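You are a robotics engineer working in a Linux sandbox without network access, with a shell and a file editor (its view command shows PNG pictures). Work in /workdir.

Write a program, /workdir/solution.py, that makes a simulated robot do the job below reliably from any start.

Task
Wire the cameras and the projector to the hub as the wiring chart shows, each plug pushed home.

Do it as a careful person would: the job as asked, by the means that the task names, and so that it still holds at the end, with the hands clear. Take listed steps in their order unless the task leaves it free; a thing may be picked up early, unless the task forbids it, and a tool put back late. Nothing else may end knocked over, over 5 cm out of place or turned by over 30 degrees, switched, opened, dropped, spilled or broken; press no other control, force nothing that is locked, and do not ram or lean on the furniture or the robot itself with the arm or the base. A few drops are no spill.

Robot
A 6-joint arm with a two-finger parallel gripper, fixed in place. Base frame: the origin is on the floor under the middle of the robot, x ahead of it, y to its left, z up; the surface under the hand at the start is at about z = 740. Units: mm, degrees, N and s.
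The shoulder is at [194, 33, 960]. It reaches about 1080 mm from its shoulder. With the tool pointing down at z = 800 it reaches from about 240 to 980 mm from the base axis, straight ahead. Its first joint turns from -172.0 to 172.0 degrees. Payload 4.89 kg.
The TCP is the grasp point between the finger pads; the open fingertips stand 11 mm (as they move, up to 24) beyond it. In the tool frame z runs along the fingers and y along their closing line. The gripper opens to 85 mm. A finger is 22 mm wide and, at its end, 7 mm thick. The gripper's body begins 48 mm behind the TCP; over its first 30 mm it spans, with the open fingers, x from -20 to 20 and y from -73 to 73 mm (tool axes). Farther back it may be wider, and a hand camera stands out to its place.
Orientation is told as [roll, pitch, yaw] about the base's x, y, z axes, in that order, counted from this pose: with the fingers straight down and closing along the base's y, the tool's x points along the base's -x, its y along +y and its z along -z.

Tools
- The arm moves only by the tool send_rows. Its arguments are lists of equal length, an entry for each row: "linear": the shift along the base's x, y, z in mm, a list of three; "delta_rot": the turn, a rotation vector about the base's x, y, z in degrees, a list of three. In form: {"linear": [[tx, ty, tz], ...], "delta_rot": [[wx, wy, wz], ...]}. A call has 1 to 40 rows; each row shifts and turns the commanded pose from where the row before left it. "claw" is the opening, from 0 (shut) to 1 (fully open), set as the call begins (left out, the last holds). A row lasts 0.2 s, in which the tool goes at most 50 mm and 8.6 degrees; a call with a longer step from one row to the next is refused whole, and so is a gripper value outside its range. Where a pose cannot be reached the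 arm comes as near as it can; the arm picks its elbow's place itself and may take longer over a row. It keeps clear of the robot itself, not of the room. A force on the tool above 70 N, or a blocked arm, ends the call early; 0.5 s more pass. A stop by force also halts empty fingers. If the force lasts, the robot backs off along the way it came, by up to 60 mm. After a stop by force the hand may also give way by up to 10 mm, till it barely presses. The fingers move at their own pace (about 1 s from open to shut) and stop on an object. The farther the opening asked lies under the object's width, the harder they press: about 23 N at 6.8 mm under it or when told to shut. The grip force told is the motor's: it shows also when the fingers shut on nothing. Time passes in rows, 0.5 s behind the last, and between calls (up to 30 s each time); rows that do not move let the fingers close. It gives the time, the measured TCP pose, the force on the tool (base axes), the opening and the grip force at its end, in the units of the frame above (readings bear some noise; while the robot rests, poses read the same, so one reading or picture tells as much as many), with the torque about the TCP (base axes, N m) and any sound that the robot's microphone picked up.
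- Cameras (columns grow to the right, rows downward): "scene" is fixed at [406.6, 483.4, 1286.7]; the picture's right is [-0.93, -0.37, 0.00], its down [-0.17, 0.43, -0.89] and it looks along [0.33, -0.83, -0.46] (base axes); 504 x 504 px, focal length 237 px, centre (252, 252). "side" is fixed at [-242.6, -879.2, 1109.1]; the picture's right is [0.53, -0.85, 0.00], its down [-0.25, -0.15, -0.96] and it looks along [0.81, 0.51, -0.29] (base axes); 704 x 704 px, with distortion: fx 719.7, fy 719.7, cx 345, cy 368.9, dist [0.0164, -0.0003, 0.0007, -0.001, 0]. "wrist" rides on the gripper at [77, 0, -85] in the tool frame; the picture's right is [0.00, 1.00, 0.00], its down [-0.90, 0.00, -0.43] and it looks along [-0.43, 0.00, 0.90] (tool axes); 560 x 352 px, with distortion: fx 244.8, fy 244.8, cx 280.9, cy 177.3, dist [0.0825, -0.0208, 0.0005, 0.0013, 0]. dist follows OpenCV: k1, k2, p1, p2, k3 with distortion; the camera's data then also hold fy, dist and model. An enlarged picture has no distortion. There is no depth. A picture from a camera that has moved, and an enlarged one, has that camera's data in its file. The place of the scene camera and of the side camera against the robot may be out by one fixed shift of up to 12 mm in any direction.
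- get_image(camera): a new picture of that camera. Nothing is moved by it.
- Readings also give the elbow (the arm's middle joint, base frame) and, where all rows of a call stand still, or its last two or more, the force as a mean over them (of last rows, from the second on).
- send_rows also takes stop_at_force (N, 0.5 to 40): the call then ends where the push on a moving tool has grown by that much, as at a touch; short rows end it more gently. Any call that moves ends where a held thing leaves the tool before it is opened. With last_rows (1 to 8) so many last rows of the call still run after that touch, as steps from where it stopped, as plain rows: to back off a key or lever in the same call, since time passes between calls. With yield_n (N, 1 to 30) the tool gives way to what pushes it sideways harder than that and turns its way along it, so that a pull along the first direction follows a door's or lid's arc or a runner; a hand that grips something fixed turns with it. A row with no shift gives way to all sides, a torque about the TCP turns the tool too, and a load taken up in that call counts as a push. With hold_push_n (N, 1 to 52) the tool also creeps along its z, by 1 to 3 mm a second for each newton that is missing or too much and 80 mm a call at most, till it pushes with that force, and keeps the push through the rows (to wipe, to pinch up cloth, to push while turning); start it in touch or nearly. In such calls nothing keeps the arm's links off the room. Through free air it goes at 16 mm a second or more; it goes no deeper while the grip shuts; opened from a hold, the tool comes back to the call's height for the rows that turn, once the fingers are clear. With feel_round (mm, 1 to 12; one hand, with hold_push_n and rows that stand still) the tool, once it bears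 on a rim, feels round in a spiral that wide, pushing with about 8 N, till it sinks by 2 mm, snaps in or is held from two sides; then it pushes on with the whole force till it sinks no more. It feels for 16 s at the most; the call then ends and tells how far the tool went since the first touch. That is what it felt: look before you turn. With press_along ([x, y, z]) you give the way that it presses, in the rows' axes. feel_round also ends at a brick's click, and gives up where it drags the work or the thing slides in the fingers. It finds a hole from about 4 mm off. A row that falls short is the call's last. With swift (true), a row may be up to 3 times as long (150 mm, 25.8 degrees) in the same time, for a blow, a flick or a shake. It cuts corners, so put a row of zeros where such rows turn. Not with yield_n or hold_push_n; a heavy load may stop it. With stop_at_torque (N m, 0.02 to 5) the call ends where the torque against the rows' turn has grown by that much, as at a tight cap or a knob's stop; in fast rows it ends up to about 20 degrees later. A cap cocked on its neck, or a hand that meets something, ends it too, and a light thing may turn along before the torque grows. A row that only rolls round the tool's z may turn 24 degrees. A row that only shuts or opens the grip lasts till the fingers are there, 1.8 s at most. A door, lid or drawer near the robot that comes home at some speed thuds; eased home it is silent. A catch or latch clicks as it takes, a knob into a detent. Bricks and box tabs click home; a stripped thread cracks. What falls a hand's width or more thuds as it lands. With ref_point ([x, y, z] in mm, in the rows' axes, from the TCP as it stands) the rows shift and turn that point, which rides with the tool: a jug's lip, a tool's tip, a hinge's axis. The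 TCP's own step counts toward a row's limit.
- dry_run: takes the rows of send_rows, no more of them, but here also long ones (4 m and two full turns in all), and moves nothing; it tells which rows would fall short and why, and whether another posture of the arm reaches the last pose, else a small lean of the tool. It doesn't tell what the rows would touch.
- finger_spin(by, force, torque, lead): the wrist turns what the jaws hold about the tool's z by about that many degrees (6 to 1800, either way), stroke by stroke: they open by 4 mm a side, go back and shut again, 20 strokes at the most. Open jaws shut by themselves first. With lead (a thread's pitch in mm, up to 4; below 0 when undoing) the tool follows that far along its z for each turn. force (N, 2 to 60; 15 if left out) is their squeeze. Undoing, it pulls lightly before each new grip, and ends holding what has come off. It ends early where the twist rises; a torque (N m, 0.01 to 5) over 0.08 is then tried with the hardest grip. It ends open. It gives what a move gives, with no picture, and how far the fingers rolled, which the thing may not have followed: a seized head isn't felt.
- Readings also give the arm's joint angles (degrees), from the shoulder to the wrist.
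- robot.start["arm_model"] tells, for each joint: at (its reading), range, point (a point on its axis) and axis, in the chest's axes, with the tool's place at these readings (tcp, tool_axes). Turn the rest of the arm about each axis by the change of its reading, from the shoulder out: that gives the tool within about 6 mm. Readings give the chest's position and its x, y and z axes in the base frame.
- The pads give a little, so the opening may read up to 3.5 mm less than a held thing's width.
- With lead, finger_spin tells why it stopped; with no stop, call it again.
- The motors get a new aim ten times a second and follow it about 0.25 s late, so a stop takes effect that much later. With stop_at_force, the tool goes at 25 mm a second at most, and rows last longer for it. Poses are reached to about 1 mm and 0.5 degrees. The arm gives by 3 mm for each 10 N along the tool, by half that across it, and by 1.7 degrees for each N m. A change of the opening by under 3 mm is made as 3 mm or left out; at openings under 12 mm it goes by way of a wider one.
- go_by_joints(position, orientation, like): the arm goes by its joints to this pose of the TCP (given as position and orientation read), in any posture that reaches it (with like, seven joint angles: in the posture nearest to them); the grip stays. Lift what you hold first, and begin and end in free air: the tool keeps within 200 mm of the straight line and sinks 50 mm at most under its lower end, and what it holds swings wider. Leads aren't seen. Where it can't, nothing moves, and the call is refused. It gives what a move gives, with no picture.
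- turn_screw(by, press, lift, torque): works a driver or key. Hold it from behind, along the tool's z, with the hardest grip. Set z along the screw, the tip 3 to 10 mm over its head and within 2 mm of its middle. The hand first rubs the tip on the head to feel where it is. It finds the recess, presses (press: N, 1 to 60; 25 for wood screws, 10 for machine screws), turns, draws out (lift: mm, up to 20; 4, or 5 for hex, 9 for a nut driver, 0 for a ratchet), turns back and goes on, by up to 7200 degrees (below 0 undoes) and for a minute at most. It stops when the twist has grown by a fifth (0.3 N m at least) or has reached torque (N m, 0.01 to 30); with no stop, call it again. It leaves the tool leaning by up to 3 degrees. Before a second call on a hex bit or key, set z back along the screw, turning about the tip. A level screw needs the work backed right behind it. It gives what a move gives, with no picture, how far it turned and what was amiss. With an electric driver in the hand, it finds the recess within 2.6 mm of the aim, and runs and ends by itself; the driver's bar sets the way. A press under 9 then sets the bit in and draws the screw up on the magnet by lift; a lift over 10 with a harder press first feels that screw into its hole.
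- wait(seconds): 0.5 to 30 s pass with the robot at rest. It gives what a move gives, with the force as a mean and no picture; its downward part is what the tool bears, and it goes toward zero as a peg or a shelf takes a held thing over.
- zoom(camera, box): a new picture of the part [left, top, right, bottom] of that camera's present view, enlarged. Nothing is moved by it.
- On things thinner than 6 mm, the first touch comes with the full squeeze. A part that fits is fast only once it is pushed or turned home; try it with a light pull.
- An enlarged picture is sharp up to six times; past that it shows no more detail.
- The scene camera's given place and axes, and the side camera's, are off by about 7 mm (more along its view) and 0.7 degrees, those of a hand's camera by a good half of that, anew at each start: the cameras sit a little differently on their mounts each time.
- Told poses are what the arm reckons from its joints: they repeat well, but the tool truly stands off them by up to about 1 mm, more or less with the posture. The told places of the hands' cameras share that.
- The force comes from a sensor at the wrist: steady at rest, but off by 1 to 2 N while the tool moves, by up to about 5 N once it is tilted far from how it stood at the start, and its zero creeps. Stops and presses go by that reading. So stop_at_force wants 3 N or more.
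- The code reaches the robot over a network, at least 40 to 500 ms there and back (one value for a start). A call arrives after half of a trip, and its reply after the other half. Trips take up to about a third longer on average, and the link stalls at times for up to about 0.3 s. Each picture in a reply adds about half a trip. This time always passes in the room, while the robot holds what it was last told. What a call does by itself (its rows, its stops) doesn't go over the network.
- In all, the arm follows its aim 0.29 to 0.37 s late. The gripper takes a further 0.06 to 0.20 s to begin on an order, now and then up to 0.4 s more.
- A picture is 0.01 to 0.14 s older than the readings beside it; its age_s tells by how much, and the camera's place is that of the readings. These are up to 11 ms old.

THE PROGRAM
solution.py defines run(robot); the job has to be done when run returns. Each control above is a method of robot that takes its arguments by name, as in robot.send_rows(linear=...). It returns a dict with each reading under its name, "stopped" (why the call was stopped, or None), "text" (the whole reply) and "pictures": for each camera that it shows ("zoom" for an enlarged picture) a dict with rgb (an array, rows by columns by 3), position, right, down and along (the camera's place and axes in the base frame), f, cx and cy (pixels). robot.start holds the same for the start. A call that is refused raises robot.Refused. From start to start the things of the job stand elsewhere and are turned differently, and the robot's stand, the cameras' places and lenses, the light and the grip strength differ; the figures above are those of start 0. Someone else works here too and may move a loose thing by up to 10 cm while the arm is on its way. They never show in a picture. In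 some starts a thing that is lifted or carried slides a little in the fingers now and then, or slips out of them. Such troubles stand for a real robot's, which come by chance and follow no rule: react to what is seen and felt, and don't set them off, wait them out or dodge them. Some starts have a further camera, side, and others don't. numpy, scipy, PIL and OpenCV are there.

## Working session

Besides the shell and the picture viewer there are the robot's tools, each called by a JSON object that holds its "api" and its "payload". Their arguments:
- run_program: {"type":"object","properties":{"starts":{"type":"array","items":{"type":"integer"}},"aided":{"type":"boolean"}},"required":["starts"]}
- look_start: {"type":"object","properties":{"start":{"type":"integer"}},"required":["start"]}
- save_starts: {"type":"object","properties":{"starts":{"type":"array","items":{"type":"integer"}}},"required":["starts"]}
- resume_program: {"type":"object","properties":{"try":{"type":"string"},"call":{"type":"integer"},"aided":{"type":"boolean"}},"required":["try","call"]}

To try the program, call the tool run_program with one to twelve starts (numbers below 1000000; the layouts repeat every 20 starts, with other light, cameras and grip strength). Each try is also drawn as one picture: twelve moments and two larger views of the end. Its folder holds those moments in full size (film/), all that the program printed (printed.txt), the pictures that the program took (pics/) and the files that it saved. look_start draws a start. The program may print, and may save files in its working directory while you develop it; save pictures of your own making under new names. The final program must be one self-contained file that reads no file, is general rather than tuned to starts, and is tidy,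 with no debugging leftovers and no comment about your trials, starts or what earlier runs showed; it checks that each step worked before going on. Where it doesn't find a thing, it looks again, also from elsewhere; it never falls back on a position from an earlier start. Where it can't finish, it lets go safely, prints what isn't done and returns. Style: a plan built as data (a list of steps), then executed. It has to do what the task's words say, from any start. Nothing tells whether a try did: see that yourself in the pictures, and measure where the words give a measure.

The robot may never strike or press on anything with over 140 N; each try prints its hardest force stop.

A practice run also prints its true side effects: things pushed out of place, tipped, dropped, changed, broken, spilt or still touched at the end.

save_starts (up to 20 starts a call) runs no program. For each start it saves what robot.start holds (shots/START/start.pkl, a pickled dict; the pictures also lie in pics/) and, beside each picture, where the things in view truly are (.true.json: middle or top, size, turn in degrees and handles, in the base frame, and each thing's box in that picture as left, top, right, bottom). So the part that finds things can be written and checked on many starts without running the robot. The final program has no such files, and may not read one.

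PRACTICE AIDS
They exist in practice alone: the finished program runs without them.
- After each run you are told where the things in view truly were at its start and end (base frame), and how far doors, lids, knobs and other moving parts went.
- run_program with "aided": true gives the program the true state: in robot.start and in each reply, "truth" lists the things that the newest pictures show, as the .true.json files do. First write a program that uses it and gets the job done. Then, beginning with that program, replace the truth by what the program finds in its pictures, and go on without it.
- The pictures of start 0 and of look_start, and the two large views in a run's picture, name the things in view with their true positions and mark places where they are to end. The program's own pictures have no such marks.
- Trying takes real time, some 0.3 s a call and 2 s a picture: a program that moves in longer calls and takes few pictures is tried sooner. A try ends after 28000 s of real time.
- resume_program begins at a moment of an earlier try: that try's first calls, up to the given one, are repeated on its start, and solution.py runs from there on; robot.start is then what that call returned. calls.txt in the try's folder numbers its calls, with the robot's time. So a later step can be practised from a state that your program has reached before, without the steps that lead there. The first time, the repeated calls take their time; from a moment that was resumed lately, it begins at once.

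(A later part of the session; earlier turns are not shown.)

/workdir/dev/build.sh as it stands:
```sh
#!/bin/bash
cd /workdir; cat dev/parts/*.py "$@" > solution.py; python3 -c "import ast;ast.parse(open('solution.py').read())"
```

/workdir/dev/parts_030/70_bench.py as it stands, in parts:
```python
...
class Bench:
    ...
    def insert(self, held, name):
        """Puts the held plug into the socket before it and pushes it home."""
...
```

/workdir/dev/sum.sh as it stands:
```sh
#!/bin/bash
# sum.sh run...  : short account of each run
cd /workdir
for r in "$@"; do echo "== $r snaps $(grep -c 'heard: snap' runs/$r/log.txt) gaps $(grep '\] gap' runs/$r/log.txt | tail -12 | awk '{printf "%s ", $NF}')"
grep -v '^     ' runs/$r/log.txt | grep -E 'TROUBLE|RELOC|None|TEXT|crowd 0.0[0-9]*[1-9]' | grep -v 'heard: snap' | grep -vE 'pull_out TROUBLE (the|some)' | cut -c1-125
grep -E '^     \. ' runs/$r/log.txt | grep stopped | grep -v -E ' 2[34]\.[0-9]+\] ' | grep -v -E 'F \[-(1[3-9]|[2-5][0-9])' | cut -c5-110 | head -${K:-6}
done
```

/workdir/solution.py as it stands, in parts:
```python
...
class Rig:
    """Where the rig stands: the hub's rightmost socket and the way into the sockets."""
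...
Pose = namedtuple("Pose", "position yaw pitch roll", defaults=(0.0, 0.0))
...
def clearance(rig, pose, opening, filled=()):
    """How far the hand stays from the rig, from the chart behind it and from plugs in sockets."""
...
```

{"api": "run_program", "payload": {"starts": [243,218,238,227,239,201,204,205,206,208,210,211]}}

```text
start 243: the program ran to its end; ended at 1508 s after 771 calls; force stops 0; side effects: none; picture: runs/030_start243/film.png
truly, at the start (base frame, mm): blue lead middle [597.0, -453.0, 744.0]; blue plug middle [666.0, -363.0, 746.0], turned -53.0 degrees; blue plug middle [702.0, -394.0, 745.0], turned -49.0 degrees; yellow lead middle [335.0, -675.0, 744.0]; yellow plug middle [450.0, -625.0, 745.0], turned -76.0 degrees; yellow plug middle [450.0, -675.0, 745.0], turned -75.0 degrees; white lead middle [757.0, -295.0, 744.0]; white plug middle [796.0, -186.0, 746.0], turned -33.0 degrees; white plug middle [837.0, -208.0, 746.0], turned -33.0 degrees; red lead middle [457.0, -553.0, 743.0]; red plug middle [529.0, -460.0, 746.0], turned -49.0 degrees; red plug middle [559.0, -495.0, 746.0], turned -49.0 degrees; green lead middle [669.0, -352.0, 743.0]; green plug middle [718.0, -246.0, 745.0], turned -37.0 degrees; green plug middle [757.0, -275.0, 745.0], turned -35.0 degrees; purple lead middle [246.0, -716.0, 743.0]
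truly, at the end (base frame, mm): blue lead middle [666.0, -392.0, 762.0]; blue plug middle [822.0, -357.0, 785.0], turned -135.0 degrees; blue plug middle [629.0, -551.0, 784.0], turned -135.0 degrees; yellow lead middle [637.0, -418.0, 765.0]; yellow plug middle [797.0, -386.0, 785.0], turned -135.0 degrees; yellow plug middle [604.0, -579.0, 785.0], turned -135.0 degrees; white lead middle [583.0, -458.0, 761.0]; white plug middle [729.0, -450.0, 785.0], turned -135.0 degrees; white plug middle [575.0, -604.0, 785.0], turned -135.0 degrees; red lead middle [562.0, -507.0, 758.0]; red plug middle [548.0, -632.0, 785.0], turned -135.0 degrees; red plug middle [698.0, -482.0, 785.0], turned -135.0 degrees; green lead middle [399.0, -628.0, 761.0]; green plug middle [521.0, -658.0, 785.0], turned -135.0 degrees; green plug middle [426.0, -753.0, 784.0], turned -135.0 degrees; purple lead middle [372.0, -655.0, 762.0]
Done: all twelve plugs are home.

start 218: the program ran to its end; ended at 1313 s after 681 calls; force stops 0; side effects: none; picture: runs/030_start218/film.png
truly, at the start (base frame, mm): blue lead middle [484.0, -528.0, 744.0]; blue plug middle [511.0, -412.0, 745.0], turned -22.0 degrees; blue plug middle [553.0, -436.0, 748.0], turned -25.0 degrees; yellow lead middle [399.0, -808.0, 743.0]; yellow plug middle [442.0, -697.0, 746.0], turned -31.0 degrees; yellow plug middle [481.0, -720.0, 745.0], turned -31.0 degrees; white lead middle [595.0, -306.0, 743.0]; white plug middle [697.0, -250.0, 746.0], turned -73.0 degrees; white plug middle [711.0, -294.0, 746.0], turned -73.0 degrees; red lead middle [461.0, -657.0, 744.0]; red plug middle [485.0, -543.0, 746.0], turned -24.0 degrees; red plug middle [530.0, -560.0, 746.0], turned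 -24.0 degrees; green lead middle [571.0, -469.0, 743.0]; green plug middle [652.0, -385.0, 745.0], turned -55.0 degrees; green plug middle [678.0, -423.0, 745.0], turned -56.0 degrees; purple lead middle [264.0, -749.0, 743.0]
truly, at the end (base frame, mm): blue lead middle [662.0, -465.0, 766.0]; blue plug middle [822.0, -428.0, 785.0], turned -135.0 degrees; blue plug middle [628.0, -622.0, 785.0], turned -135.0 degrees; yellow lead middle [640.0, -492.0, 769.0]; yellow plug middle [603.0, -650.0, 785.0], turned -135.0 degrees; yellow plug middle [797.0, -457.0, 785.0], turned 45.0 degrees; white lead middle [583.0, -529.0, 762.0]; white plug middle [729.0, -521.0, 785.0], turned -135.0 degrees; white plug middle [575.0, -675.0, 785.0], turned -135.0 degrees; red lead middle [553.0, -556.0, 761.0]; red plug middle [698.0, -553.0, 785.0], turned -135.0 degrees; red plug middle [548.0, -702.0, 785.0], turned -135.0 degrees; green lead middle [400.0, -699.0, 761.0]; green plug middle [521.0, -729.0, 785.0], turned -135.0 degrees; green plug middle [426.0, -824.0, 785.0], turned -135.0 degrees; purple lead middle [372.0, -725.0, 761.0]
Done: all twelve plugs are home.

start 238: the program ran to its end; ended at 1216 s after 674 calls; force stops 0; side effects: none; picture: runs/030_start238/film.png
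truly, at the start (base frame, mm): blue lead middle [484.0, -528.0, 744.0]; blue plug middle [511.0, -412.0, 745.0], turned -22.0 degrees; blue plug middle [553.0, -436.0, 748.0], turned -25.0 degrees; yellow lead middle [399.0, -808.0, 743.0]; yellow plug middle [442.0, -697.0, 746.0], turned -31.0 degrees; yellow plug middle [481.0, -720.0, 745.0], turned -31.0 degrees; white lead middle [595.0, -306.0, 743.0]; white plug middle [697.0, -250.0, 746.0], turned -73.0 degrees; white plug middle [711.0, -294.0, 746.0], turned -73.0 degrees; red lead middle [461.0, -657.0, 744.0]; red plug middle [485.0, -543.0, 746.0], turned -24.0 degrees; red plug middle [530.0, -560.0, 746.0], turned -24.0 degrees; green lead middle [571.0, -469.0, 743.0]; green plug middle [652.0, -385.0, 745.0], turned -55.0 degrees; green plug middle [678.0, -423.0, 745.0], turned -56.0 degrees; purple lead middle [264.0, -749.0, 743.0]
truly, at the end (base frame, mm): blue lead middle [662.0, -465.0, 767.0]; blue plug middle [822.0, -428.0, 785.0], turned -135.0 degrees; blue plug middle [628.0, -622.0, 785.0], turned -135.0 degrees; yellow lead middle [640.0, -492.0, 768.0]; yellow plug middle [603.0, -650.0, 785.0], turned -135.0 degrees; yellow plug middle [797.0, -457.0, 785.0], turned 46.0 degrees; white lead middle [583.0, -529.0, 762.0]; white plug middle [729.0, -521.0, 785.0], turned -134.0 degrees; white plug middle [575.0, -675.0, 785.0], turned -135.0 degrees; red lead middle [553.0, -557.0, 762.0]; red plug middle [698.0, -553.0, 785.0], turned -135.0 degrees; red plug middle [548.0, -702.0, 785.0], turned -135.0 degrees; green lead middle [400.0, -698.0, 762.0]; green plug middle [521.0, -729.0, 785.0], turned -135.0 degrees; green plug middle [426.0, -824.0, 785.0], turned -135.0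 degrees; purple lead middle [372.0, -726.0, 761.0]
Done: all twelve plugs are home.

start 227: the program ran to its end; ended at 1465 s after 770 calls; force stops 0; side effects: none; picture: runs/030_start227/film.png
truly, at the start (base frame, mm): blue lead middle [297.0, -555.0, 744.0]; blue plug middle [386.0, -482.0, 745.0], turned -63.0 degrees; blue plug middle [407.0, -523.0, 745.0], turned -63.0 degrees; yellow lead middle [196.0, -782.0, 744.0]; yellow plug middle [296.0, -720.0, 745.0], turned 126.0 degrees; yellow plug middle [305.0, -753.0, 746.0], turned 99.0 degrees; white lead middle [473.0, -424.0, 743.0]; white plug middle [538.0, -327.0, 746.0], turned -45.0 degrees; white plug middle [571.0, -360.0, 746.0], turned -45.0 degrees; red lead middle [252.0, -654.0, 743.0]; red plug middle [332.0, -563.0, 746.0], turned -52.0 degrees; red plug middle [353.0, -605.0, 746.0], turned -50.0 degrees; green lead middle [647.0, -503.0, 743.0]; green plug middle [678.0, -399.0, 745.0], turned -14.0 degrees; green plug middle [722.0, -410.0, 745.0], turned -14.0 degrees; purple lead middle [118.0, -697.0, 745.0]
truly, at the end (base frame, mm): blue lead middle [566.0, -502.0, 774.0]; blue plug middle [523.0, -657.0, 785.0], turned -135.0 degrees; blue plug middle [716.0, -463.0, 785.0], turned -135.0 degrees; yellow lead middle [531.0, -528.0, 767.0]; yellow plug middle [497.0, -685.0, 785.0], turned 44.0 degrees; yellow plug middle [691.0, -492.0, 785.0], turned 45.0 degrees; white lead middle [478.0, -563.0, 762.0]; white plug middle [623.0, -557.0, 785.0], turned -134.0 degrees; white plug middle [469.0, -710.0, 785.0], turned -136.0 degrees; red lead middle [447.0, -593.0, 761.0]; red plug middle [592.0, -588.0, 785.0], turned -135.0 degrees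; red plug middle [442.0, -738.0, 785.0], turned -135.0 degrees; green lead middle [304.0, -726.0, 763.0]; green plug middle [415.0, -765.0, 785.0], turned -135.0 degrees; green plug middle [320.0, -859.0, 785.0], turned -135.0 degrees; purple lead middle [260.0, -772.0, 774.0]
Trouble: the plug does not go in far enough
Done: all twelve plugs are home.

start 239: the program ran to its end; ended at 1321 s after 699 calls; force stops 0; side effects: none; picture: runs/030_start239/film.png
truly, at the start (base frame, mm): blue lead middle [196.0, -413.0, 743.0]; blue plug middle [298.0, -355.0, 745.0], turned -72.0 degrees; blue plug middle [312.0, -399.0, 745.0], turned -72.0 degrees; yellow lead middle [155.0, -709.0, 743.0]; yellow plug middle [183.0, -593.0, 745.0], turned -25.0 degrees; yellow plug middle [225.0, -612.0, 746.0], turned -25.0 degrees; white lead middle [406.0, -367.0, 743.0]; white plug middle [471.0, -270.0, 746.0], turned -45.0 degrees; white plug middle [503.0, -303.0, 746.0], turned -45.0 degrees; red lead middle [252.0, -547.0, 743.0]; red plug middle [340.0, -509.0, 746.0], turned -76.0 degrees; red plug middle [351.0, -553.0, 746.0], turned -76.0 degrees; green lead middle [610.0, -348.0, 795.0]; green plug middle [665.0, -279.0, 745.0], turned -54.0 degrees; green plug middle [693.0, -316.0, 745.0], turned -54.0 degrees; purple lead middle [34.0, -623.0, 743.0]
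truly, at the end (base frame, mm): blue lead middle [452.0, -393.0, 766.0]; blue plug middle [610.0, -357.0, 785.0], turned -135.0 degrees; blue plug middle [417.0, -551.0, 785.0], turned -135.0 degrees; yellow lead middle [424.0, -421.0, 764.0]; yellow plug middle [585.0, -386.0, 785.0], turned -135.0 degrees; yellow plug middle [391.0, -579.0, 785.0], turned -135.0 degrees; white lead middle [371.0, -459.0, 760.0]; white plug middle [517.0, -450.0, 785.0], turned -135.0 degrees; white plug middle [362.0, -605.0, 785.0], turned -135.0 degrees; red lead middle [362.0, -492.0, 762.0]; red plug middle [486.0, -482.0, 785.0], turned -135.0 degrees; red plug middle [336.0, -632.0, 785.0], turned -135.0 degrees; green lead middle [207.0, -628.0, 790.0]; green plug middle [214.0, -753.0, 785.0], turned -135.0 degrees; green plug middle [309.0, -658.0, 785.0], turned -135.0 degrees; purple lead middle [158.0, -656.0, 761.0]
Done: all twelve plugs are home.

start 201: the program ran to its end; ended at 1454 s after 682 calls; force stops 0; side effects: none; picture: runs/030_start201/film.png
truly, at the start (base frame, mm): blue lead middle [275.0, -456.0, 743.0]; blue plug middle [356.0, -372.0, 745.0], turned -55.0 degrees; blue plug middle [382.0, -409.0, 745.0], turned -55.0 degrees; yellow lead middle [244.0, -727.0, 743.0]; yellow plug middle [319.0, -635.0, 745.0], turned -50.0 degrees; yellow plug middle [349.0, -670.0, 745.0], turned -50.0 degrees; white lead middle [433.0, -261.0, 743.0]; white plug middle [532.0, -199.0, 746.0], turned -69.0 degrees; white plug middle [549.0, -242.0, 746.0], turned -69.0 degrees; red lead middle [322.0, -582.0, 743.0]; red plug middle [354.0, -482.0, 746.0], turned -9.0 degrees; red plug middle [400.0, -489.0, 746.0], turned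 -9.0 degrees; green lead middle [465.0, -418.0, 743.0]; green plug middle [526.0, -317.0, 745.0], turned -46.0 degrees; green plug middle [558.0, -350.0, 745.0], turned -46.0 degrees; purple lead middle [56.0, -641.0, 743.0]
truly, at the end (base frame, mm): blue lead middle [486.0, -429.0, 766.0]; blue plug middle [646.0, -392.0, 785.0], turned -135.0 degrees; blue plug middle [452.0, -586.0, 785.0], turned -135.0 degrees; yellow lead middle [468.0, -464.0, 769.0]; yellow plug middle [427.0, -615.0, 785.0], turned -135.0 degrees; yellow plug middle [620.0, -421.0, 785.0], turned -135.0 degrees; white lead middle [406.0, -494.0, 762.0]; white plug middle [552.0, -486.0, 785.0], turned -135.0 degrees; white plug middle [398.0, -640.0, 785.0], turned -135.0 degrees; red lead middle [384.0, -516.0, 762.0]; red plug middle [521.0, -517.0, 785.0], turned -135.0 degrees; red plug middle [371.0, -667.0, 785.0], turned -135.0 degrees; green lead middle [220.0, -666.0, 762.0]; green plug middle [344.0, -694.0, 785.0], turned -135.0 degrees; green plug middle [249.0, -789.0, 785.0], turned -135.0 degrees; purple lead middle [193.0, -692.0, 761.0]
Done: all twelve plugs are home.

start 204: the program ran to its end; ended at 1303 s after 713 calls; force stops 0; side effects: none; picture: runs/030_start204/film.png
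truly, at the start (base frame, mm): blue lead middle [315.0, -411.0, 743.0]; blue plug middle [386.0, -318.0, 745.0], turned -48.0 degrees; blue plug middle [416.0, -353.0, 745.0], turned -49.0 degrees; yellow lead middle [262.0, -737.0, 743.0]; yellow plug middle [288.0, -621.0, 745.0], turned -24.0 degrees; yellow plug middle [331.0, -639.0, 745.0], turned -24.0 degrees; white lead middle [506.0, -222.0, 743.0]; white plug middle [584.0, -135.0, 746.0], turned -53.0 degrees; white plug middle [612.0, -171.0, 746.0], turned -53.0 degrees; red lead middle [393.0, -456.0, 743.0]; red plug middle [500.0, -408.0, 746.0], turned -78.0 degrees; red plug middle [510.0, -453.0, 746.0], turned -77.0 degrees; green lead middle [490.0, -343.0, 759.0]; green plug middle [570.0, -275.0, 745.0], turned -66.0 degrees; green plug middle [589.0, -317.0, 745.0], turned -66.0 degrees; purple lead middle [122.0, -609.0, 743.0]
truly, at the end (base frame, mm): blue lead middle [556.0, -359.0, 767.0]; blue plug middle [716.0, -322.0, 785.0], turned -135.0 degrees; blue plug middle [523.0, -515.0, 785.0], turned -135.0 degrees; yellow lead middle [535.0, -386.0, 768.0]; yellow plug middle [497.0, -544.0, 785.0], turned -135.0 degrees; yellow plug middle [691.0, -350.0, 785.0], turned 45.0 degrees; white lead middle [477.0, -423.0, 762.0]; white plug middle [623.0, -415.0, 785.0], turned -134.0 degrees; white plug middle [469.0, -569.0, 785.0], turned -136.0 degrees; red lead middle [446.0, -451.0, 762.0]; red plug middle [592.0, -446.0, 785.0], turned -135.0 degrees; red plug middle [442.0, -596.0, 785.0], turned -135.0 degrees; green lead middle [280.0, -621.0, 773.0]; green plug middle [415.0, -623.0, 785.0], turned -135.0 degrees; green plug middle [320.0, -718.0, 785.0], turned 45.0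 degrees; purple lead middle [267.0, -620.0, 761.0]
Trouble: the plug has slid in the fingers
Done: all twelve plugs are home.

start 205: the program ran to its end; ended at 1344 s after 680 calls; force stops 0; side effects: none; picture: runs/030_start205/film.png
truly, at the start (base frame, mm): blue lead middle [439.0, -431.0, 743.0]; blue plug middle [482.0, -319.0, 745.0], turned -31.0 degrees; blue plug middle [518.0, -349.0, 745.0], turned -28.0 degrees; yellow lead middle [328.0, -754.0, 743.0]; yellow plug middle [337.0, -635.0, 745.0], turned -15.0 degrees; yellow plug middle [381.0, -647.0, 745.0], turned -15.0 degrees; white lead middle [604.0, -230.0, 743.0]; white plug middle [670.0, -133.0, 746.0], turned -46.0 degrees; white plug middle [702.0, -166.0, 746.0], turned -46.0 degrees; red lead middle [445.0, -538.0, 743.0]; red plug middle [525.0, -458.0, 746.0], turned -57.0 degrees; red plug middle [550.0, -481.0, 746.0], turned -53.0 degrees; green lead middle [754.0, -338.0, 743.0]; green plug middle [815.0, -243.0, 745.0], turned -37.0 degrees; green plug middle [852.0, -271.0, 745.0], turned -37.0 degrees; purple lead middle [212.0, -530.0, 742.0]
truly, at the end (base frame, mm): blue lead middle [630.0, -357.0, 764.0]; blue plug middle [787.0, -322.0, 784.0], turned -135.0 degrees; blue plug middle [593.0, -516.0, 785.0], turned -135.0 degrees; yellow lead middle [601.0, -385.0, 765.0]; yellow plug middle [762.0, -351.0, 785.0], turned -135.0 degrees; yellow plug middle [568.0, -544.0, 785.0], turned -135.0 degrees; white lead middle [547.0, -423.0, 762.0]; white plug middle [694.0, -415.0, 785.0], turned -135.0 degrees; white plug middle [539.0, -569.0, 785.0], turned -135.0 degrees; red lead middle [518.0, -451.0, 760.0]; red plug middle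 [663.0, -447.0, 785.0], turned -135.0 degrees; red plug middle [513.0, -596.0, 785.0], turned -135.0 degrees; green lead middle [370.0, -588.0, 762.0]; green plug middle [486.0, -623.0, 785.0], turned -135.0 degrees; green plug middle [391.0, -718.0, 785.0], turned -135.0 degrees; purple lead middle [336.0, -620.0, 762.0]
Done: all twelve plugs are home.

start 206: the program ran to its end; ended at 1283 s after 726 calls; force stops 0; side effects: none; picture: runs/030_start206/film.png
truly, at the start (base frame, mm): blue lead middle [262.0, -474.0, 743.0]; blue plug middle [329.0, -382.0, 746.0], turned -51.0 degrees; blue plug middle [358.0, -417.0, 745.0], turned -51.0 degrees; yellow lead middle [214.0, -809.0, 743.0]; yellow plug middle [252.0, -696.0, 745.0], turned -30.0 degrees; yellow plug middle [292.0, -718.0, 745.0], turned -30.0 degrees; white lead middle [400.0, -324.0, 743.0]; white plug middle [465.0, -228.0, 746.0], turned -56.0 degrees; white plug middle [491.0, -266.0, 746.0], turned -56.0 degrees; red lead middle [377.0, -618.0, 743.0]; red plug middle [402.0, -507.0, 746.0], turned -17.0 degrees; red plug middle [446.0, -520.0, 746.0], turned -17.0 degrees; green lead middle [610.0, -335.0, 743.0]; green plug middle [692.0, -251.0, 745.0], turned -56.0 degrees; green plug middle [718.0, -289.0, 745.0], turned -56.0 degrees; purple lead middle [107.0, -615.0, 743.0]
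truly, at the end (base frame, mm): blue lead middle [520.0, -394.0, 767.0]; blue plug middle [681.0, -357.0, 785.0], turned -135.0 degrees; blue plug middle [487.0, -551.0, 785.0], turned -135.0 degrees; yellow lead middle [503.0, -429.0, 769.0]; yellow plug middle [462.0, -579.0, 785.0], turned -135.0 degrees; yellow plug middle [656.0, -386.0, 785.0], turned -136.0 degrees; white lead middle [438.0, -462.0, 761.0]; white plug middle [587.0, -451.0, 785.0], turned -135.0 degrees; white plug middle [433.0, -605.0, 785.0], turned -135.0 degrees; red lead middle [415.0, -483.0, 761.0]; red plug middle [557.0, -482.0, 785.0], turned -135.0 degrees; red plug middle [407.0, -632.0, 785.0], turned -135.0 degrees; green lead middle [258.0, -628.0, 762.0]; green plug middle [379.0, -658.0, 785.0], turned -135.0 degrees; green plug middle [285.0, -753.0, 785.0], turned -135.0 degrees; purple lead middle [230.0, -655.0, 762.0]
Done: all twelve plugs are home.

start 208: the program ran to its end; ended at 1229 s after 684 calls; force stops 0; side effects: none; picture: runs/030_start208/film.png
truly, at the start (base frame, mm): blue lead middle [236.0, -383.0, 743.0]; blue plug middle [336.0, -322.0, 745.0], turned -70.0 degrees; blue plug middle [351.0, -366.0, 745.0], turned -70.0 degrees; yellow lead middle [243.0, -679.0, 743.0]; yellow plug middle [268.0, -562.0, 745.0], turned -23.0 degrees; yellow plug middle [310.0, -580.0, 745.0], turned -23.0 degrees; white lead middle [475.0, -157.0, 743.0]; white plug middle [539.0, -60.0, 746.0], turned -45.0 degrees; white plug middle [572.0, -92.0, 746.0], turned -44.0 degrees; red lead middle [383.0, -395.0, 743.0]; red plug middle [463.0, -308.0, 746.0], turned -54.0 degrees; red plug middle [490.0, -345.0, 746.0], turned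 -54.0 degrees; green lead middle [573.0, -297.0, 743.0]; green plug middle [641.0, -230.0, 745.0], turned -29.0 degrees; green plug middle [682.0, -252.0, 745.0], turned -29.0 degrees; purple lead middle [61.0, -568.0, 742.0]
truly, at the end (base frame, mm): blue lead middle [558.0, -287.0, 766.0]; blue plug middle [716.0, -251.0, 785.0], turned -135.0 degrees; blue plug middle [522.0, -445.0, 785.0], turned -135.0 degrees; yellow lead middle [531.0, -314.0, 765.0]; yellow plug middle [691.0, -280.0, 785.0], turned -135.0 degrees; yellow plug middle [497.0, -473.0, 785.0], turned -135.0 degrees; white lead middle [474.0, -353.0, 761.0]; white plug middle [621.0, -344.0, 785.0], turned -131.0 degrees; white plug middle [469.0, -499.0, 785.0], turned -135.0 degrees; red lead middle [447.0, -380.0, 762.0]; red plug middle [592.0, -376.0, 785.0], turned -135.0 degrees; red plug middle [442.0, -525.0, 785.0], turned -135.0 degrees; green lead middle [316.0, -509.0, 761.0]; green plug middle [415.0, -552.0, 785.0], turned -135.0 degrees; green plug middle [320.0, -647.0, 785.0], turned -135.0 degrees; purple lead middle [266.0, -549.0, 762.0]
Done: all twelve plugs are home.

start 210: the program ran to its end; ended at 1291 s after 678 calls; force stops 0; side effects: none; picture: runs/030_start210/film.png
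truly, at the start (base frame, mm): blue lead middle [149.0, -455.0, 743.0]; blue plug middle [253.0, -402.0, 745.0], turned -74.0 degrees; blue plug middle [265.0, -446.0, 745.0], turned -74.0 degrees; yellow lead middle [93.0, -689.0, 743.0]; yellow plug middle [198.0, -632.0, 745.0], turned -72.0 degrees; yellow plug middle [212.0, -676.0, 745.0], turned -72.0 degrees; white lead middle [377.0, -264.0, 743.0]; white plug middle [466.0, -189.0, 746.0], turned -61.0 degrees; white plug middle [489.0, -229.0, 746.0], turned -61.0 degrees; red lead middle [364.0, -544.0, 743.0]; red plug middle [380.0, -429.0, 746.0], turned -17.0 degrees; red plug middle [424.0, -443.0, 746.0], turned -17.0 degrees; green lead middle [469.0, -346.0, 743.0]; green plug middle [545.0, -257.0, 745.0], turned -52.0 degrees; green plug middle [573.0, -293.0, 745.0], turned -52.0 degrees; purple lead middle [22.0, -581.0, 743.0]
truly, at the end (base frame, mm): blue lead middle [452.0, -393.0, 766.0]; blue plug middle [610.0, -357.0, 785.0], turned -135.0 degrees; blue plug middle [416.0, -551.0, 785.0], turned -135.0 degrees; yellow lead middle [425.0, -420.0, 764.0]; yellow plug middle [585.0, -386.0, 785.0], turned -135.0 degrees; yellow plug middle [391.0, -579.0, 785.0], turned -135.0 degrees; white lead middle [371.0, -459.0, 761.0]; white plug middle [517.0, -451.0, 785.0], turned -135.0 degrees; white plug middle [362.0, -605.0, 785.0], turned -135.0 degrees; red lead middle [342.0, -485.0, 762.0]; red plug middle [486.0, -482.0, 785.0], turned -135.0 degrees; red plug middle [336.0, -632.0, 785.0], turned -135.0 degrees; green lead middle [187.0, -628.0, 763.0]; green plug middle [309.0, -659.0, 785.0], turned -135.0 degrees; green plug middle [214.0, -753.0, 785.0], turned -135.0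 degrees; purple lead middle [157.0, -657.0, 762.0]
Done: all twelve plugs are home.

start 211: the program ran to its end; ended at 1263 s after 668 calls; force stops 0; side effects: none; picture: runs/030_start211/film.png
truly, at the start (base frame, mm): blue lead middle [311.0, -510.0, 743.0]; blue plug middle [382.0, -417.0, 746.0], turned -49.0 degrees; blue plug middle [413.0, -451.0, 745.0], turned -49.0 degrees; yellow lead middle [234.0, -839.0, 743.0]; yellow plug middle [264.0, -723.0, 745.0], turned -25.0 degrees; yellow plug middle [305.0, -742.0, 745.0], turned -25.0 degrees; white lead middle [439.0, -377.0, 743.0]; white plug middle [483.0, -294.0, 746.0], turned -33.0 degrees; white plug middle [521.0, -320.0, 746.0], turned -33.0 degrees; red lead middle [327.0, -583.0, 743.0]; red plug middle [417.0, -507.0, 746.0], turned -61.0 degrees; red plug middle [439.0, -547.0, 746.0], turned -61.0 degrees; green lead middle [571.0, -408.0, 743.0]; green plug middle [596.0, -293.0, 745.0], turned -23.0 degrees; green plug middle [638.0, -311.0, 745.0], turned -23.0 degrees; purple lead middle [53.0, -700.0, 743.0]
truly, at the end (base frame, mm): blue lead middle [523.0, -465.0, 763.0]; blue plug middle [681.0, -428.0, 785.0], turned -135.0 degrees; blue plug middle [487.0, -622.0, 785.0], turned -135.0 degrees; yellow lead middle [504.0, -500.0, 766.0]; yellow plug middle [462.0, -650.0, 785.0], turned -135.0 degrees; yellow plug middle [656.0, -456.0, 785.0], turned -135.0 degrees; white lead middle [450.0, -534.0, 758.0]; white plug middle [588.0, -521.0, 785.0], turned -135.0 degrees; white plug middle [434.0, -675.0, 785.0], turned -136.0 degrees; red lead middle [413.0, -557.0, 760.0]; red plug middle [557.0, -552.0, 785.0], turned -135.0 degrees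; red plug middle [407.0, -702.0, 785.0], turned -135.0 degrees; green lead middle [258.0, -699.0, 762.0]; green plug middle [380.0, -729.0, 785.0], turned -135.0 degrees; green plug middle [285.0, -824.0, 785.0], turned -135.0 degrees; purple lead middle [230.0, -726.0, 762.0]
Done: all twelve plugs are home.
```

```bash
cd /workdir; dev/sum.sh 030_start243 030_start218 030_start238 030_start227 030_start239 030_start201 030_start204 030_start205 030_start206 030_start208 030_start210 030_start211 | grep -v 'least_crowded None' | cut -c1-135; grep -n -B22 -A6 'insert PROJECTOR VIDEO' runs/030_start208/log.txt | cut -c1-150; grep 'gap PROJECTOR VIDEO' -B1 runs/030_start208/log.txt
```

```text
== 030_start243 snaps 12 gaps 0.18 0.01 0.08 -0.04 0.35 -0.19 0.17 0.01 0.04 0.01 0.14 -0.07 
[86 159s] lay_out RELOCATED ('red', np.float64(34.32673467776713)) at [-214.0, 306.0, 76.0]
[671 1367s] lay_out RELOCATED ('yellow', np.float64(35.25993532399584)) at [-139.0, 392.0, 76.0]
== 030_start218 snaps 12 gaps -0.13 -0.1 -0.13 -0.06 -0.17 0.24 -0.14 0.07 0.11 0.07 -0.1 0.05 
[60 85s] least_crowded [-169.9, 141.1, 24.7] y112 p0 r0 open 17 crowd 0.002
 . 356 send [-201.87, -190.13, 25.92] [0.0, -9.7, -80.2] F [-0.1, -0.1, 0.0] w 21.1 stopped in row 8: the 
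 . 455 send [-189.0, -179.52, 25.72] [0.0, -10.1, -79.9] F [0.6, -0.4, 0.1] w 26.9 stopped in row 7: the f
== 030_start238 snaps 12 gaps -0.72 -0.71 0.07 -0.63 -0.32 -0.49 -0.4 -0.45 -0.6 -0.25 -0.58 -0.42 
 . 206 send [-228.45, 364.87, 22.96] [0.0, 0.1, 101.9] F [0.1, 1.1, 0.5] w 29.3 stopped in row 8: the forc
== 030_start227 snaps 12 gaps -0.51 -0.6 -0.33 -0.9 -0.5 -0.59 -0.4 -0.62 -0.71 -0.47 -0.47 -0.44 
[274 517s] insert TROUBLE the plug does not go in far enough
[286 571s] lay_out RELOCATED ('yellow', 0.0) at [-223.0, 282.0, 76.0]
[624 1225s] lay_out RELOCATED ('blue', np.float64(33.672152448537666)) at [-206.0, 267.0, 76.0]
 . 273 send [-19.03, 151.89, 64.63] [0.1, 7.7, -0.0] F [-4.7, 1.1, 0.0] w 10.9 stopped in row 10: the forc
 . 402 send [-234.21, -199.33, 25.33] [0.0, -10.0, -110.4] F [0.7, -0.1, -0.3] w 21.3 stopped in row 9: th
== 030_start239 snaps 12 gaps 0.18 -0.05 0.3 -0.06 -0.2 -0.25 0.03 -0.07 -0.32 -0.38 -0.49 -0.47 
[434 874s] least_crowded [-241.0, 70.0, 24.0] y121 p0 r0 open 14 crowd 0.006
[454 914s] lay_out RELOCATED ('green', np.float64(32.11252092073843)) at [-151.0, 73.0, 76.0]
 . 473 send [-167.71, 88.11, 28.47] [-19.9, 0.4, 120.4] F [0.8, 0.0, 0.1] w 25.2 stopped in row 9: the for
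== 030_start201 snaps 12 gaps 0.38 0.08 -0.05 -0.06 0.0 -0.19 -0.09 -0.15 -0.31 -0.26 -0.42 -0.32 
== 030_start204 snaps 12 gaps -0.25 -0.6 -0.12 -0.74 -0.22 -0.82 -0.15 -0.58 -0.48 -0.5 -0.39 -0.57 
[459 885s] in_hand TROUBLE the plug has slid in the fingers
[459 885s] insert TROUBLE the plug has slid in the fingers
[470 914s] lay_out RELOCATED ('green', 0.0) at [-208.0, -183.0, 78.0]
 . 446 send [-180.94, -188.28, 27.37] [9.6, 4.5, -109.7] F [-0.4, -0.3, 0.9] w 27.2 stopped in row 9: the 
 . 467 send [-207.8, -183.02, 27.77] [0.0, 0.0, -127.2] F [-0.1, -0.4, 0.5] w 17.6 stopped in row 3: the f
== 030_start205 snaps 12 gaps 0.11 0.09 -0.23 -0.37 -0.27 -0.35 -0.35 -0.21 -0.28 -0.33 -0.38 -0.5 
 . 568 send [-25.59, 463.87, 66.36] [0.5, 0.5, -0.2] F [-2.5, 0.1, 4.0] w 16.8 stopped in row 5: the force
== 030_start206 snaps 12 gaps -0.71 -0.63 -0.28 -0.43 -0.04 -0.31 -0.37 -0.2 -0.13 -0.14 -0.31 -0.16 
== 030_start208 snaps 12 gaps -0.47 -0.55 0.78 -0.5 -0.23 -0.57 -0.41 -0.18 -0.19 -0.32 -0.23 -0.35 
== 030_start210 snaps 12 gaps -0.33 -0.68 -0.56 -0.28 -0.32 -0.43 -0.36 -0.18 -0.19 -0.43 -0.47 -0.41 
[126 227s] socket HUB POWER None
[410 852s] socket HUB DATA B None
== 030_start211 snaps 12 gaps -0.7 -0.76 -0.63 -0.58 -0.51 -0.46 -0.24 -0.66 -0.42 -0.29 -0.42 -0.26 
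[541 1050s] least_crowded [-187.5, 247.5, 24.7] y86 p0 r0 open 22 crowd 0.002
 . 545 send [-186.75, 247.44, 28.65] [0.2, -0.4, 86.3] F [-0.1, -0.1, 0.9] w 21.6 stopped in row 5: the fo
105-[216 387s] take [-199.8, 373.0, 24.7] y91 p0 r0 open 30 felt -0.34 w 20.2
106-[216 387s] pick white([17.29, 0.0, -18.77] y0.0 p-0.1 r0.1)
107-[223 403s] bring F [0.1, -1.1, -0.2]
108-     fit white([-31.0, 331.7, 44.7] y0 p-6.7 r-0.6) 0.97
109-     fit white([-30.8, 331.7, 44.5] y0 p-7.2 r-0.5) 0.97
110-[225 404s] in_hand white([15.77, -0.13, -17.22] y0.1 p-6.8 r-0.5)
111-[225 404s] socket PROJECTOR VIDEO [-0.24, 0.17]
112-     . 226 send [-24.8, 331.84, 64.86] [0.7, 6.9, -0.4] F [0.4, -0.6, -0.8] w 20.2 
113-     . 227 wait [-24.8, 331.98, 64.86] [0.7, 6.9, -0.4] F [0.3, -0.7, -0.8] w 20.2 
114-     . 228 send [-24.59, 331.91, 63.56] [0.7, 6.9, -0.4] F [0.8, -0.6, -0.7] w 20.2 
115-     . 229 wait [-24.52, 331.98, 63.66] [0.7, 6.9, -0.4] F [0.7, -0.1, -0.5] w 20.2 
116-     . 230 send [-24.3, 331.63, 64.66] [0.6, 7.0, -0.4] F [0.5, -0.6, -0.8] w 20.2 
117-     . 231 wait [-24.16, 331.63, 64.76] [0.7, 6.9, -0.4] F [0.7, -1.0, -0.5] w 20.2 
118-     . 232 send [-19.57, 331.41, 65.16] [0.5, 7.1, -0.4] F [-9.3, -1.0, 4.2] w 20.2 
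119-     . 233 wait [-19.57, 331.41, 65.16] [0.5, 7.1, -0.4] F [-9.3, -0.9, 4.2] w 20.2 
120-     . 234 send [-14.83, 331.76, 64.86] [0.5, 6.6, -0.1] F [-39.0, -3.2, 10.7] w 20.2 
121-[234 414s] TEXT heard: snap
122-     . 235 wait [-14.83, 331.76, 64.86] [0.5, 6.6, -0.1] F [-38.9, -3.2, 10.3] w 20.2 
123-     . 236 send [-14.83, 331.76, 64.76] [0.5, 6.5, -0.2] F [-1.1, -0.6, 0.0] w 20.2 
124-     . 237 send [-14.76, 331.69, 64.86] [0.7, 6.9, -0.2] F [0.1, -0.4, 0.2] w 26.6 
125-     . 238 wait [-14.83, 331.76, 64.86] [0.7, 6.9, -0.2] F [-0.2, -1.1, 0.4] w 26.6 
126-     . 239 send [-10.59, 331.62, 114.56] [0.1, 6.6, -0.3] F [0.2, -0.6, -0.5] w 27.4 
127:[239 424s] insert PROJECTOR VIDEO
128-     fit white([-14.8, 331.0, 45.0] y2 p-0.1 r-0.0) 0.97
129-[242 426s] gap PROJECTOR VIDEO 0.83
130-[251 437s] survey 
131-[251 437s] loose_ends yellow([-67.0, -58.0, 5.5] y114 p0.0 r0.0)>HUB SYNC A yellow([-110.0, -75.0, 5.5] y114 p0.0 r0.0)>HUB SYNC A
132-     fit yellow([-66.6, -58.4, 5.9] y112 p0.4 r0.9) 1.00
133-[257 446s] inspect yellow([-66.6, -58.4, 5.5] y112 p0.0 r0.9)
     fit white([-14.8, 331.0, 45.0] y2 p-0.1 r-0.0) 0.97
[242 426s] gap PROJECTOR VIDEO 0.83
--
     fit white([-14.7, 330.6, 45.0] y4 p-0.1 r-0.1) 0.97
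[646 1190s] gap PROJECTOR VIDEO 0.78
```

```bash
cd /workdir && grep -B32 -A12 'push_home\|does not go in far' runs/030_start227/log.txt | cut -c1-150 | head -60
```

```text
     . 225 send [-21.61, 331.64, 63.93] [0.4, 2.9, -0.3] F [-6.4, -0.9, 0.5] w 19.9 
     . 226 wait [-21.54, 331.71, 63.93] [0.4, 2.9, -0.3] F [-6.2, -1.0, 0.4] w 19.9 
     . 227 send [-14.61, 332.0, 63.93] [0.4, 4.1, -0.4] F [-33.2, -1.3, 5.9] w 19.9 
[227 402s] TEXT heard: snap
     . 228 wait [-14.61, 332.0, 63.93] [0.3, 4.1, -0.4] F [-33.2, -1.4, 6.1] w 19.9 
     . 229 send [-15.04, 332.0, 63.63] [0.4, 2.9, -0.3] F [-6.3, 0.6, -1.0] w 19.9 
     . 230 send [-15.04, 332.0, 63.53] [0.4, 2.8, -0.3] F [-0.3, -0.1, -0.3] w 26.9 
     . 231 wait [-15.04, 332.0, 63.63] [0.4, 2.8, -0.3] F [-0.6, -0.3, -0.2] w 26.9 
     . 232 send [-12.28, 331.93, 113.83] [0.2, 2.4, -0.3] F [-0.2, 0.1, -0.3] w 26.9 
[232 412s] insert PROJECTOR VIDEO
     fit white([-13.6, 331.7, 45.0] y0 p0.1 r-0.0) 0.98
[235 415s] gap PROJECTOR VIDEO -0.42
[244 426s] survey 
[244 426s] loose_ends yellow([-101.0, -34.0, 5.5] y54 p0.0 r0.0)>HUB SYNC A yellow([-129.0, -17.0, 5.5] y78 p0.0 r0.0)>HUB SYNC A
     fit yellow([-100.6, -33.4, 5.9] y54 p-1.6 r-0.1) 1.00
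[250 433s] inspect yellow([-100.6, -33.4, 5.5] y54 p0.0 r-0.1)
[250 433s] least_crowded [-102.7, -36.2, 24.7] y54 p0 r0 open 21 crowd 0.000
     . 254 send [-102.85, -36.28, 23.63] [-0.1, 0.4, 53.7] F [1.2, -0.1, 0.7] w 20.7 stopped in row 9: the force on the tool changed by as much as was
[258 447s] take [-102.7, -36.2, 24.7] y54 p0 r0 open 21 felt -0.37 w 10.9
[258 447s] pick yellow([17.54, -0.0, -19.73] y0.0 p0.1 r-0.1)
[258 447s] lifted_way [-200.0, 412.0, 5.0] room 98
[266 506s] bring F [-0.1, -0.4, 0.3]
     fit yellow([-34.4, 151.8, 45.5] y-0 p-6.8 r-0.8) 0.98
     fit yellow([-34.3, 151.8, 45.4] y0 p-7.4 r-0.8) 0.98
[268 507s] in_hand yellow([18.54, -0.07, -18.05] y0.1 p-6.3 r-0.8)
[268 507s] socket HUB SYNC A [-0.03, 0.14]
     . 269 send [-32.82, 151.95, 65.43] [-0.1, 6.5, -0.2] F [-0.4, -0.1, -0.4] w 10.9 
     . 270 wait [-32.82, 151.81, 65.43] [-0.1, 6.4, -0.2] F [-0.2, -0.1, -0.2] w 10.9 
     . 271 send [-26.17, 152.1, 64.63] [0.0, 6.6, -0.1] F [-1.4, 0.6, -1.5] w 10.9 
     . 272 wait [-26.1, 152.03, 64.63] [0.0, 6.5, -0.1] F [-1.9, 1.3, -1.3] w 10.9 
     . 273 send [-19.03, 151.89, 64.63] [0.1, 7.7, -0.0] F [-4.7, 1.1, 0.0] w 10.9 stopped in row 10: the force on the tool changed by as much as was 
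     . 274 wait [-19.38, 151.82, 64.33] [0.3, 6.9, 0.1] F [-4.0, 1.8, -2.3] w 10.9 
[274 517s] insert TROUBLE the plug does not go in far enough
[276 521s] lifted_way [-164.0, 70.0, 5.0] room 60
[286 571s] lay_out RELOCATED ('yellow', 0.0) at [-223.0, 282.0, 76.0]
[296 583s] survey 
[296 583s] loose_ends yellow([-142.0, 65.0, 5.5] y-18 p0.0 r0.0)>HUB SYNC A yellow([-222.0, 288.0, 5.5] y84 p0.0 r0.0)>HUB SYNC A
     fit yellow([-143.3, 64.8, 7.6] y-21 p15.8 r-0.3) 0.85
     fit yellow([-143.3, 64.7, 7.6] y-21 p15.9 r89.7) 0.85
     fit yellow([-142.4, 64.5, 5.5] y-20 p-0.6 r27.5) 0.99
[302 590s] inspect yellow([-142.4, 64.5, 5.5] y-20 p0.0 r27.5)
[302 590s] least_crowded [-145.7, 65.7, 24.7] y-20 p0 r0 open 21 crowd 0.000
     . 306 send [-145.94, 64.93, 23.63] [0.0, -0.1, -20.3] F [0.3, -0.3, 0.7] w 21.6 stopped in row 7: the force on the tool changed by as much as was
[310 604s] take [-145.7, 65.7, 24.7] y-20 p0 r0 open 21 felt -0.37 w 11.2
[310 604s] pick yellow([17.58, -0.0, -19.63] y0.0 p0.1 r27.5)
```

```bash
cd /workdir && python3 - <<'E'
import re,glob,numpy as np,sys
sys.path.insert(0,'.')
from scipy.spatial.transform import Rotation as R
rows=[]
for f in sorted(glob.glob('runs/02[4789]_*/log.txt')+glob.glob('runs/030*/log.txt')):
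    run=f.split('/')[1]; held=None; best=None; rr=[]
    for l in open(f):
        m=re.search(r'\] in_hand (\w+)\(\[(.*?)\] y\S+ p(\S+) r(\S+)\)',l)
        if m: held=np.array(eval('['+m[2]+']')); best=None; hp=float(m[3])
        m=re.match(r'     \. \d+ wait (\[.*?\]) (\[.*?\]) F (\[.*?\])',l)
        if m and held is not None:
            p,o,F=(np.array(eval(m[i])) for i in (1,2,3))
            if best is None or F[0]<best[2][0]: best=(p,o,F)
        m=re.search(r'\] gap (.*) (\S+)$',l)
        if m and held is not None and best is not None and m[2]!='None':
            p,o,F=best; x=(p+R.from_euler('xyz',o,degrees=True).apply(held))[0]
            rr.append([run,m[1],x,float(m[2]),F[0],F[2],o[1],hp,p[0]]); held=None
    if rr:
        med=np.median([r[3] for r in rr]); rows+=[r+[r[3]-med] for r in rr]
x=np.array([r[2] for r in rows]); g=np.array([r[3] for r in rows]); d=np.array([r[-1] for r in rows])
print(len(rows),'x',np.percentile(x,[0,1,5,50,95,100]).round(2),'gap',np.percentile(g,[0,5,50,95,99,100]).round(2))
for r in sorted(rows,key=lambda r:r[2])[:14]: print(r[0],r[1],np.round(r[2:],2))
print()
for r in sorted(rows,key=lambda r:-r[-1])[:12]: print(r[0],r[1],np.round(r[2:],2))
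E
```

```text
647 x [-6.06  0.17  0.58  1.27  2.39  3.22] gap [-0.97 -0.74 -0.35  0.13  0.35  0.83]
027_start179 HUB DATA B [ -6.06  -0.12  -4.6    1.     1.9   -1.5  -24.06   0.44]
030_start208 PROJECTOR VIDEO [ -1.14   0.83 -38.9   10.3    6.6   -6.8  -14.83   1.19]
028_start182 HUB DATA A [ -0.19   0.4  -36.8    4.8    1.4    0.7  -21.44   0.69]
024_start94 HUB POWER [-9.000e-02 -3.500e-01 -3.040e+01  5.800e+00  2.300e+00 -1.000e+00
 -1.638e+01 -1.000e-02]
030_start227 CAMERA B SYNC [ -0.04  -0.57 -31.5    4.3   -5.9    7.4  -19.17   0.12]
028_start182 HUB SYNC A [  0.    -0.36 -31.6    7.     8.5   -6.9  -15.    -0.07]
028_start189 HUB VIDEO [  0.12  -0.3  -34.4    7.9    3.3   -2.   -16.67   0.  ]
030_start227 CAMERA B DATA [ 2.200e-01 -7.200e-01 -3.640e+01  6.500e+00  5.300e+00 -3.600e+00
 -1.454e+01 -3.000e-02]
024_start109 HUB DATA B [  0.23  -0.78 -33.9    7.4    1.1    0.3  -15.86  -0.04]
028_start189 CAMERA B SYNC [ 2.800e-01 -3.300e-01 -3.080e+01  5.000e+00  9.000e-01  7.000e-01
 -1.688e+01 -3.000e-02]
024_start94 HUB SYNC B [  0.29  -0.16 -29.9    6.9    2.9   -1.6  -15.71   0.18]
024_start91 HUB VIDEO [  0.3   -0.59 -33.9    8.6    2.7   -1.3  -16.35   0.  ]
027_start142 HUB VIDEO [  0.35  -0.22 -34.2    8.2    2.6   -1.4  -15.93   0.08]
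029_start183 HUB POWER [  0.38  -0.31 -31.3    6.2    5.8   -4.5  -14.61  -0.09]

030_start208 PROJECTOR VIDEO [ -1.14   0.83 -38.9   10.3    6.6   -6.8  -14.83   1.19]
028_start182 HUB DATA A [ -0.19   0.4  -36.8    4.8    1.4    0.7  -21.44   0.69]
027_start169 CAMERA A SYNC [  1.11   0.23 -30.4    4.9    2.8   -1.6  -16.15   0.68]
028_start198 CAMERA A DATA [  1.44   0.33 -31.5    3.6    3.7   -2.2  -14.61   0.57]
027_start169 CAMERA A DATA [  1.38   0.09 -32.9    6.1    6.9   -5.5  -14.88   0.55]
029_start199 CAMERA A DATA [  2.42   0.46 -27.9    1.8    1.1    0.5  -14.17   0.53]
024_start103 PROJECTOR VIDEO [ 1.430e+00 -2.000e-02 -3.130e+01  6.200e+00  3.100e+00 -1.500e+00
 -1.426e+01  5.200e-01]
029_start198 PROJECTOR VIDEO [  1.2    0.27 -33.8    6.8   -4.     5.7  -15.06   0.51]
030_start205 CAMERA A DATA [  1.5    0.19 -31.7    6.4    1.5   -0.2  -13.71   0.5 ]
027_start147 CAMERA A DATA [  1.82   0.25 -31.6    5.     2.9   -1.6  -15.12   0.48]
028_start180 CAMERA A DATA [  1.67   0.12 -28.4    5.5    4.    -2.2  -13.95   0.47]
027_start159 PROJECTOR VIDEO [  1.54   0.52 -29.8    6.     2.2   -0.9  -14.32   0.46]
```

```bash
cd /workdir && dev/build.sh && python3 - <<'E'
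import re,glob,numpy as np,sys
sys.path.insert(0,'.')
import solution as S
from scipy.spatial.transform import Rotation as R
rig=S.Rig(np.array([0,0,45.]),0.0)
rows=[]
for f in sorted(glob.glob('runs/02[4789]_*/log.txt')+glob.glob('runs/030*/log.txt')):
    run=f.split('/')[1]; held=None; best=None; rr=[]; nxt=False
    for l in open(f):
        m=re.search(r'\] in_hand (\w+)\(\[(.*?)\] y\S+ p(\S+) r(\S+)\)',l)
        if m: held=np.array(eval('['+m[2]+']')); best=None
        m=re.match(r'     \. \d+ (wait|send) (\[.*?\]) (\[.*?\]) F (\[.*?\]) w (\S+)',l)
        if m and held is not None:
            p,o,F=(np.array(eval(m[i])) for i in (2,3,4))
            if nxt: after=(p,o,float(m[5])); nxt=False
            if m[1]=='wait' and (best is None or F[0]<best[2][0]): best=(p,o,F); nxt=True
        m=re.search(r'\] gap (.*) (\S+)$',l)
        if m and held is not None and best is not None and m[2]!='None':
            p,o,F=best; x=(p+R.from_euler('xyz',o,degrees=True).apply(held))[0]
            c=S.clearance(rig,S.Pose(after[0],after[1][2],after[1][1],after[1][0]),after[2])
            rr.append([run,m[1],c,x,float(m[2]),F[0],F[2],after[1][1],p[0]]); held=None
    if rr:
        med=np.median([r[4] for r in rr]); rows+=[r+[r[4]-med] for r in rr]
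c=np.array([r[2] for r in rows]); print(len(c),np.percentile(c,[0,1,5,10,25,50]).round(2),[(t,int((c<t).sum())) for t in (0.01,0.1,0.3,0.5)])
np.set_printoptions(suppress=True)
for r in sorted(rows,key=lambda r:r[2])[:26]: print(r[0],r[1],np.round(r[2:],2))
E
```

```text
647 [0.   0.   0.   0.37 1.13 1.95] [(0.01, 39), (0.1, 42), (0.3, 57), (0.5, 80)]
024_start109 CAMERA B DATA [  0.     1.27  -0.91 -31.5    5.6    6.   -13.49  -0.17]
024_start82 HUB SYNC B [  0.     1.59  -0.33 -24.9    5.6    6.   -13.72   0.13]
024_start95 HUB SYNC B [  0.     2.34  -0.29 -21.1    0.2    6.5  -14.55   0.01]
024_start95 CAMERA B DATA [  0.     2.66   0.09 -28.6    6.1    4.   -12.65   0.39]
024_start95 CAMERA A DATA [  0.     2.2   -0.14 -27.9    6.     5.1  -12.39   0.16]
024_start99 HUB VIDEO [  0.     0.98  -0.29 -31.7    6.8    5.6  -13.63  -0.03]
027_start143 HUB POWER [  0.     2.79  -0.3  -27.4    2.7    1.2  -13.33  -0.07]
027_start143 PROJECTOR VIDEO [  0.     2.04   0.04 -29.1    3.6    2.4  -14.15   0.27]
027_start143 HUB VIDEO [  0.     2.1   -0.18 -28.4    3.5    2.1  -13.75   0.05]
027_start147 HUB VIDEO [  0.     1.4   -0.02 -32.2    4.1    4.9  -13.8    0.2 ]
027_start149 HUB DATA A [  0.     2.01   0.24 -29.2    5.9    5.6  -12.61   0.34]
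027_start159 HUB DATA B [  0.     2.45   0.17 -29.1    5.2    3.3  -12.28   0.11]
027_start167 HUB POWER [  0.     2.29  -0.66 -25.4    3.5    8.7  -15.2    0.  ]
027_start167 HUB VIDEO [  0.     1.92  -0.37 -29.     3.6    5.2  -13.39   0.29]
027_start167 HUB DATA B [  0.     1.8   -0.66 -27.6    3.1    5.5  -14.26   0.  ]
027_start169 CAMERA A DATA [  0.     1.38   0.09 -32.9    6.1    5.5  -14.88   0.55]
027_start179 HUB SYNC A [  0.     2.14  -0.58 -25.5    0.4    4.9  -14.5   -0.02]
027_start179 HUB DATA B [  0.    -6.06  -0.12  -4.6    1.     1.8  -24.06   0.44]
028_start182 CAMERA B DATA [  0.     0.68  -0.19 -32.8    7.2    5.7  -13.57   0.1 ]
028_start196 HUB DATA B [  0.     2.65  -0.66 -29.     3.8    6.3  -12.13  -0.23]
028_start198 HUB DATA B [  0.     2.08  -0.24 -32.3    5.4    3.8  -12.89   0.  ]
028_start199 HUB DATA B [  0.     2.88  -0.67 -25.7    1.2    1.6  -14.24  -0.21]
028_start203 HUB POWER [  0.     2.37  -0.22 -26.5    3.7    2.   -14.08   0.08]
028_start219 HUB DATA B [  0.     2.67  -0.67 -27.3    4.     2.3  -13.93  -0.27]
028_start223 HUB SYNC A [  0.     0.62  -0.49 -28.4    1.1    5.9  -15.07  -0.01]
028_start223 CAMERA B SYNC [  0.     1.43  -0.49 -28.5    2.4    6.3  -12.84  -0.01]
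```

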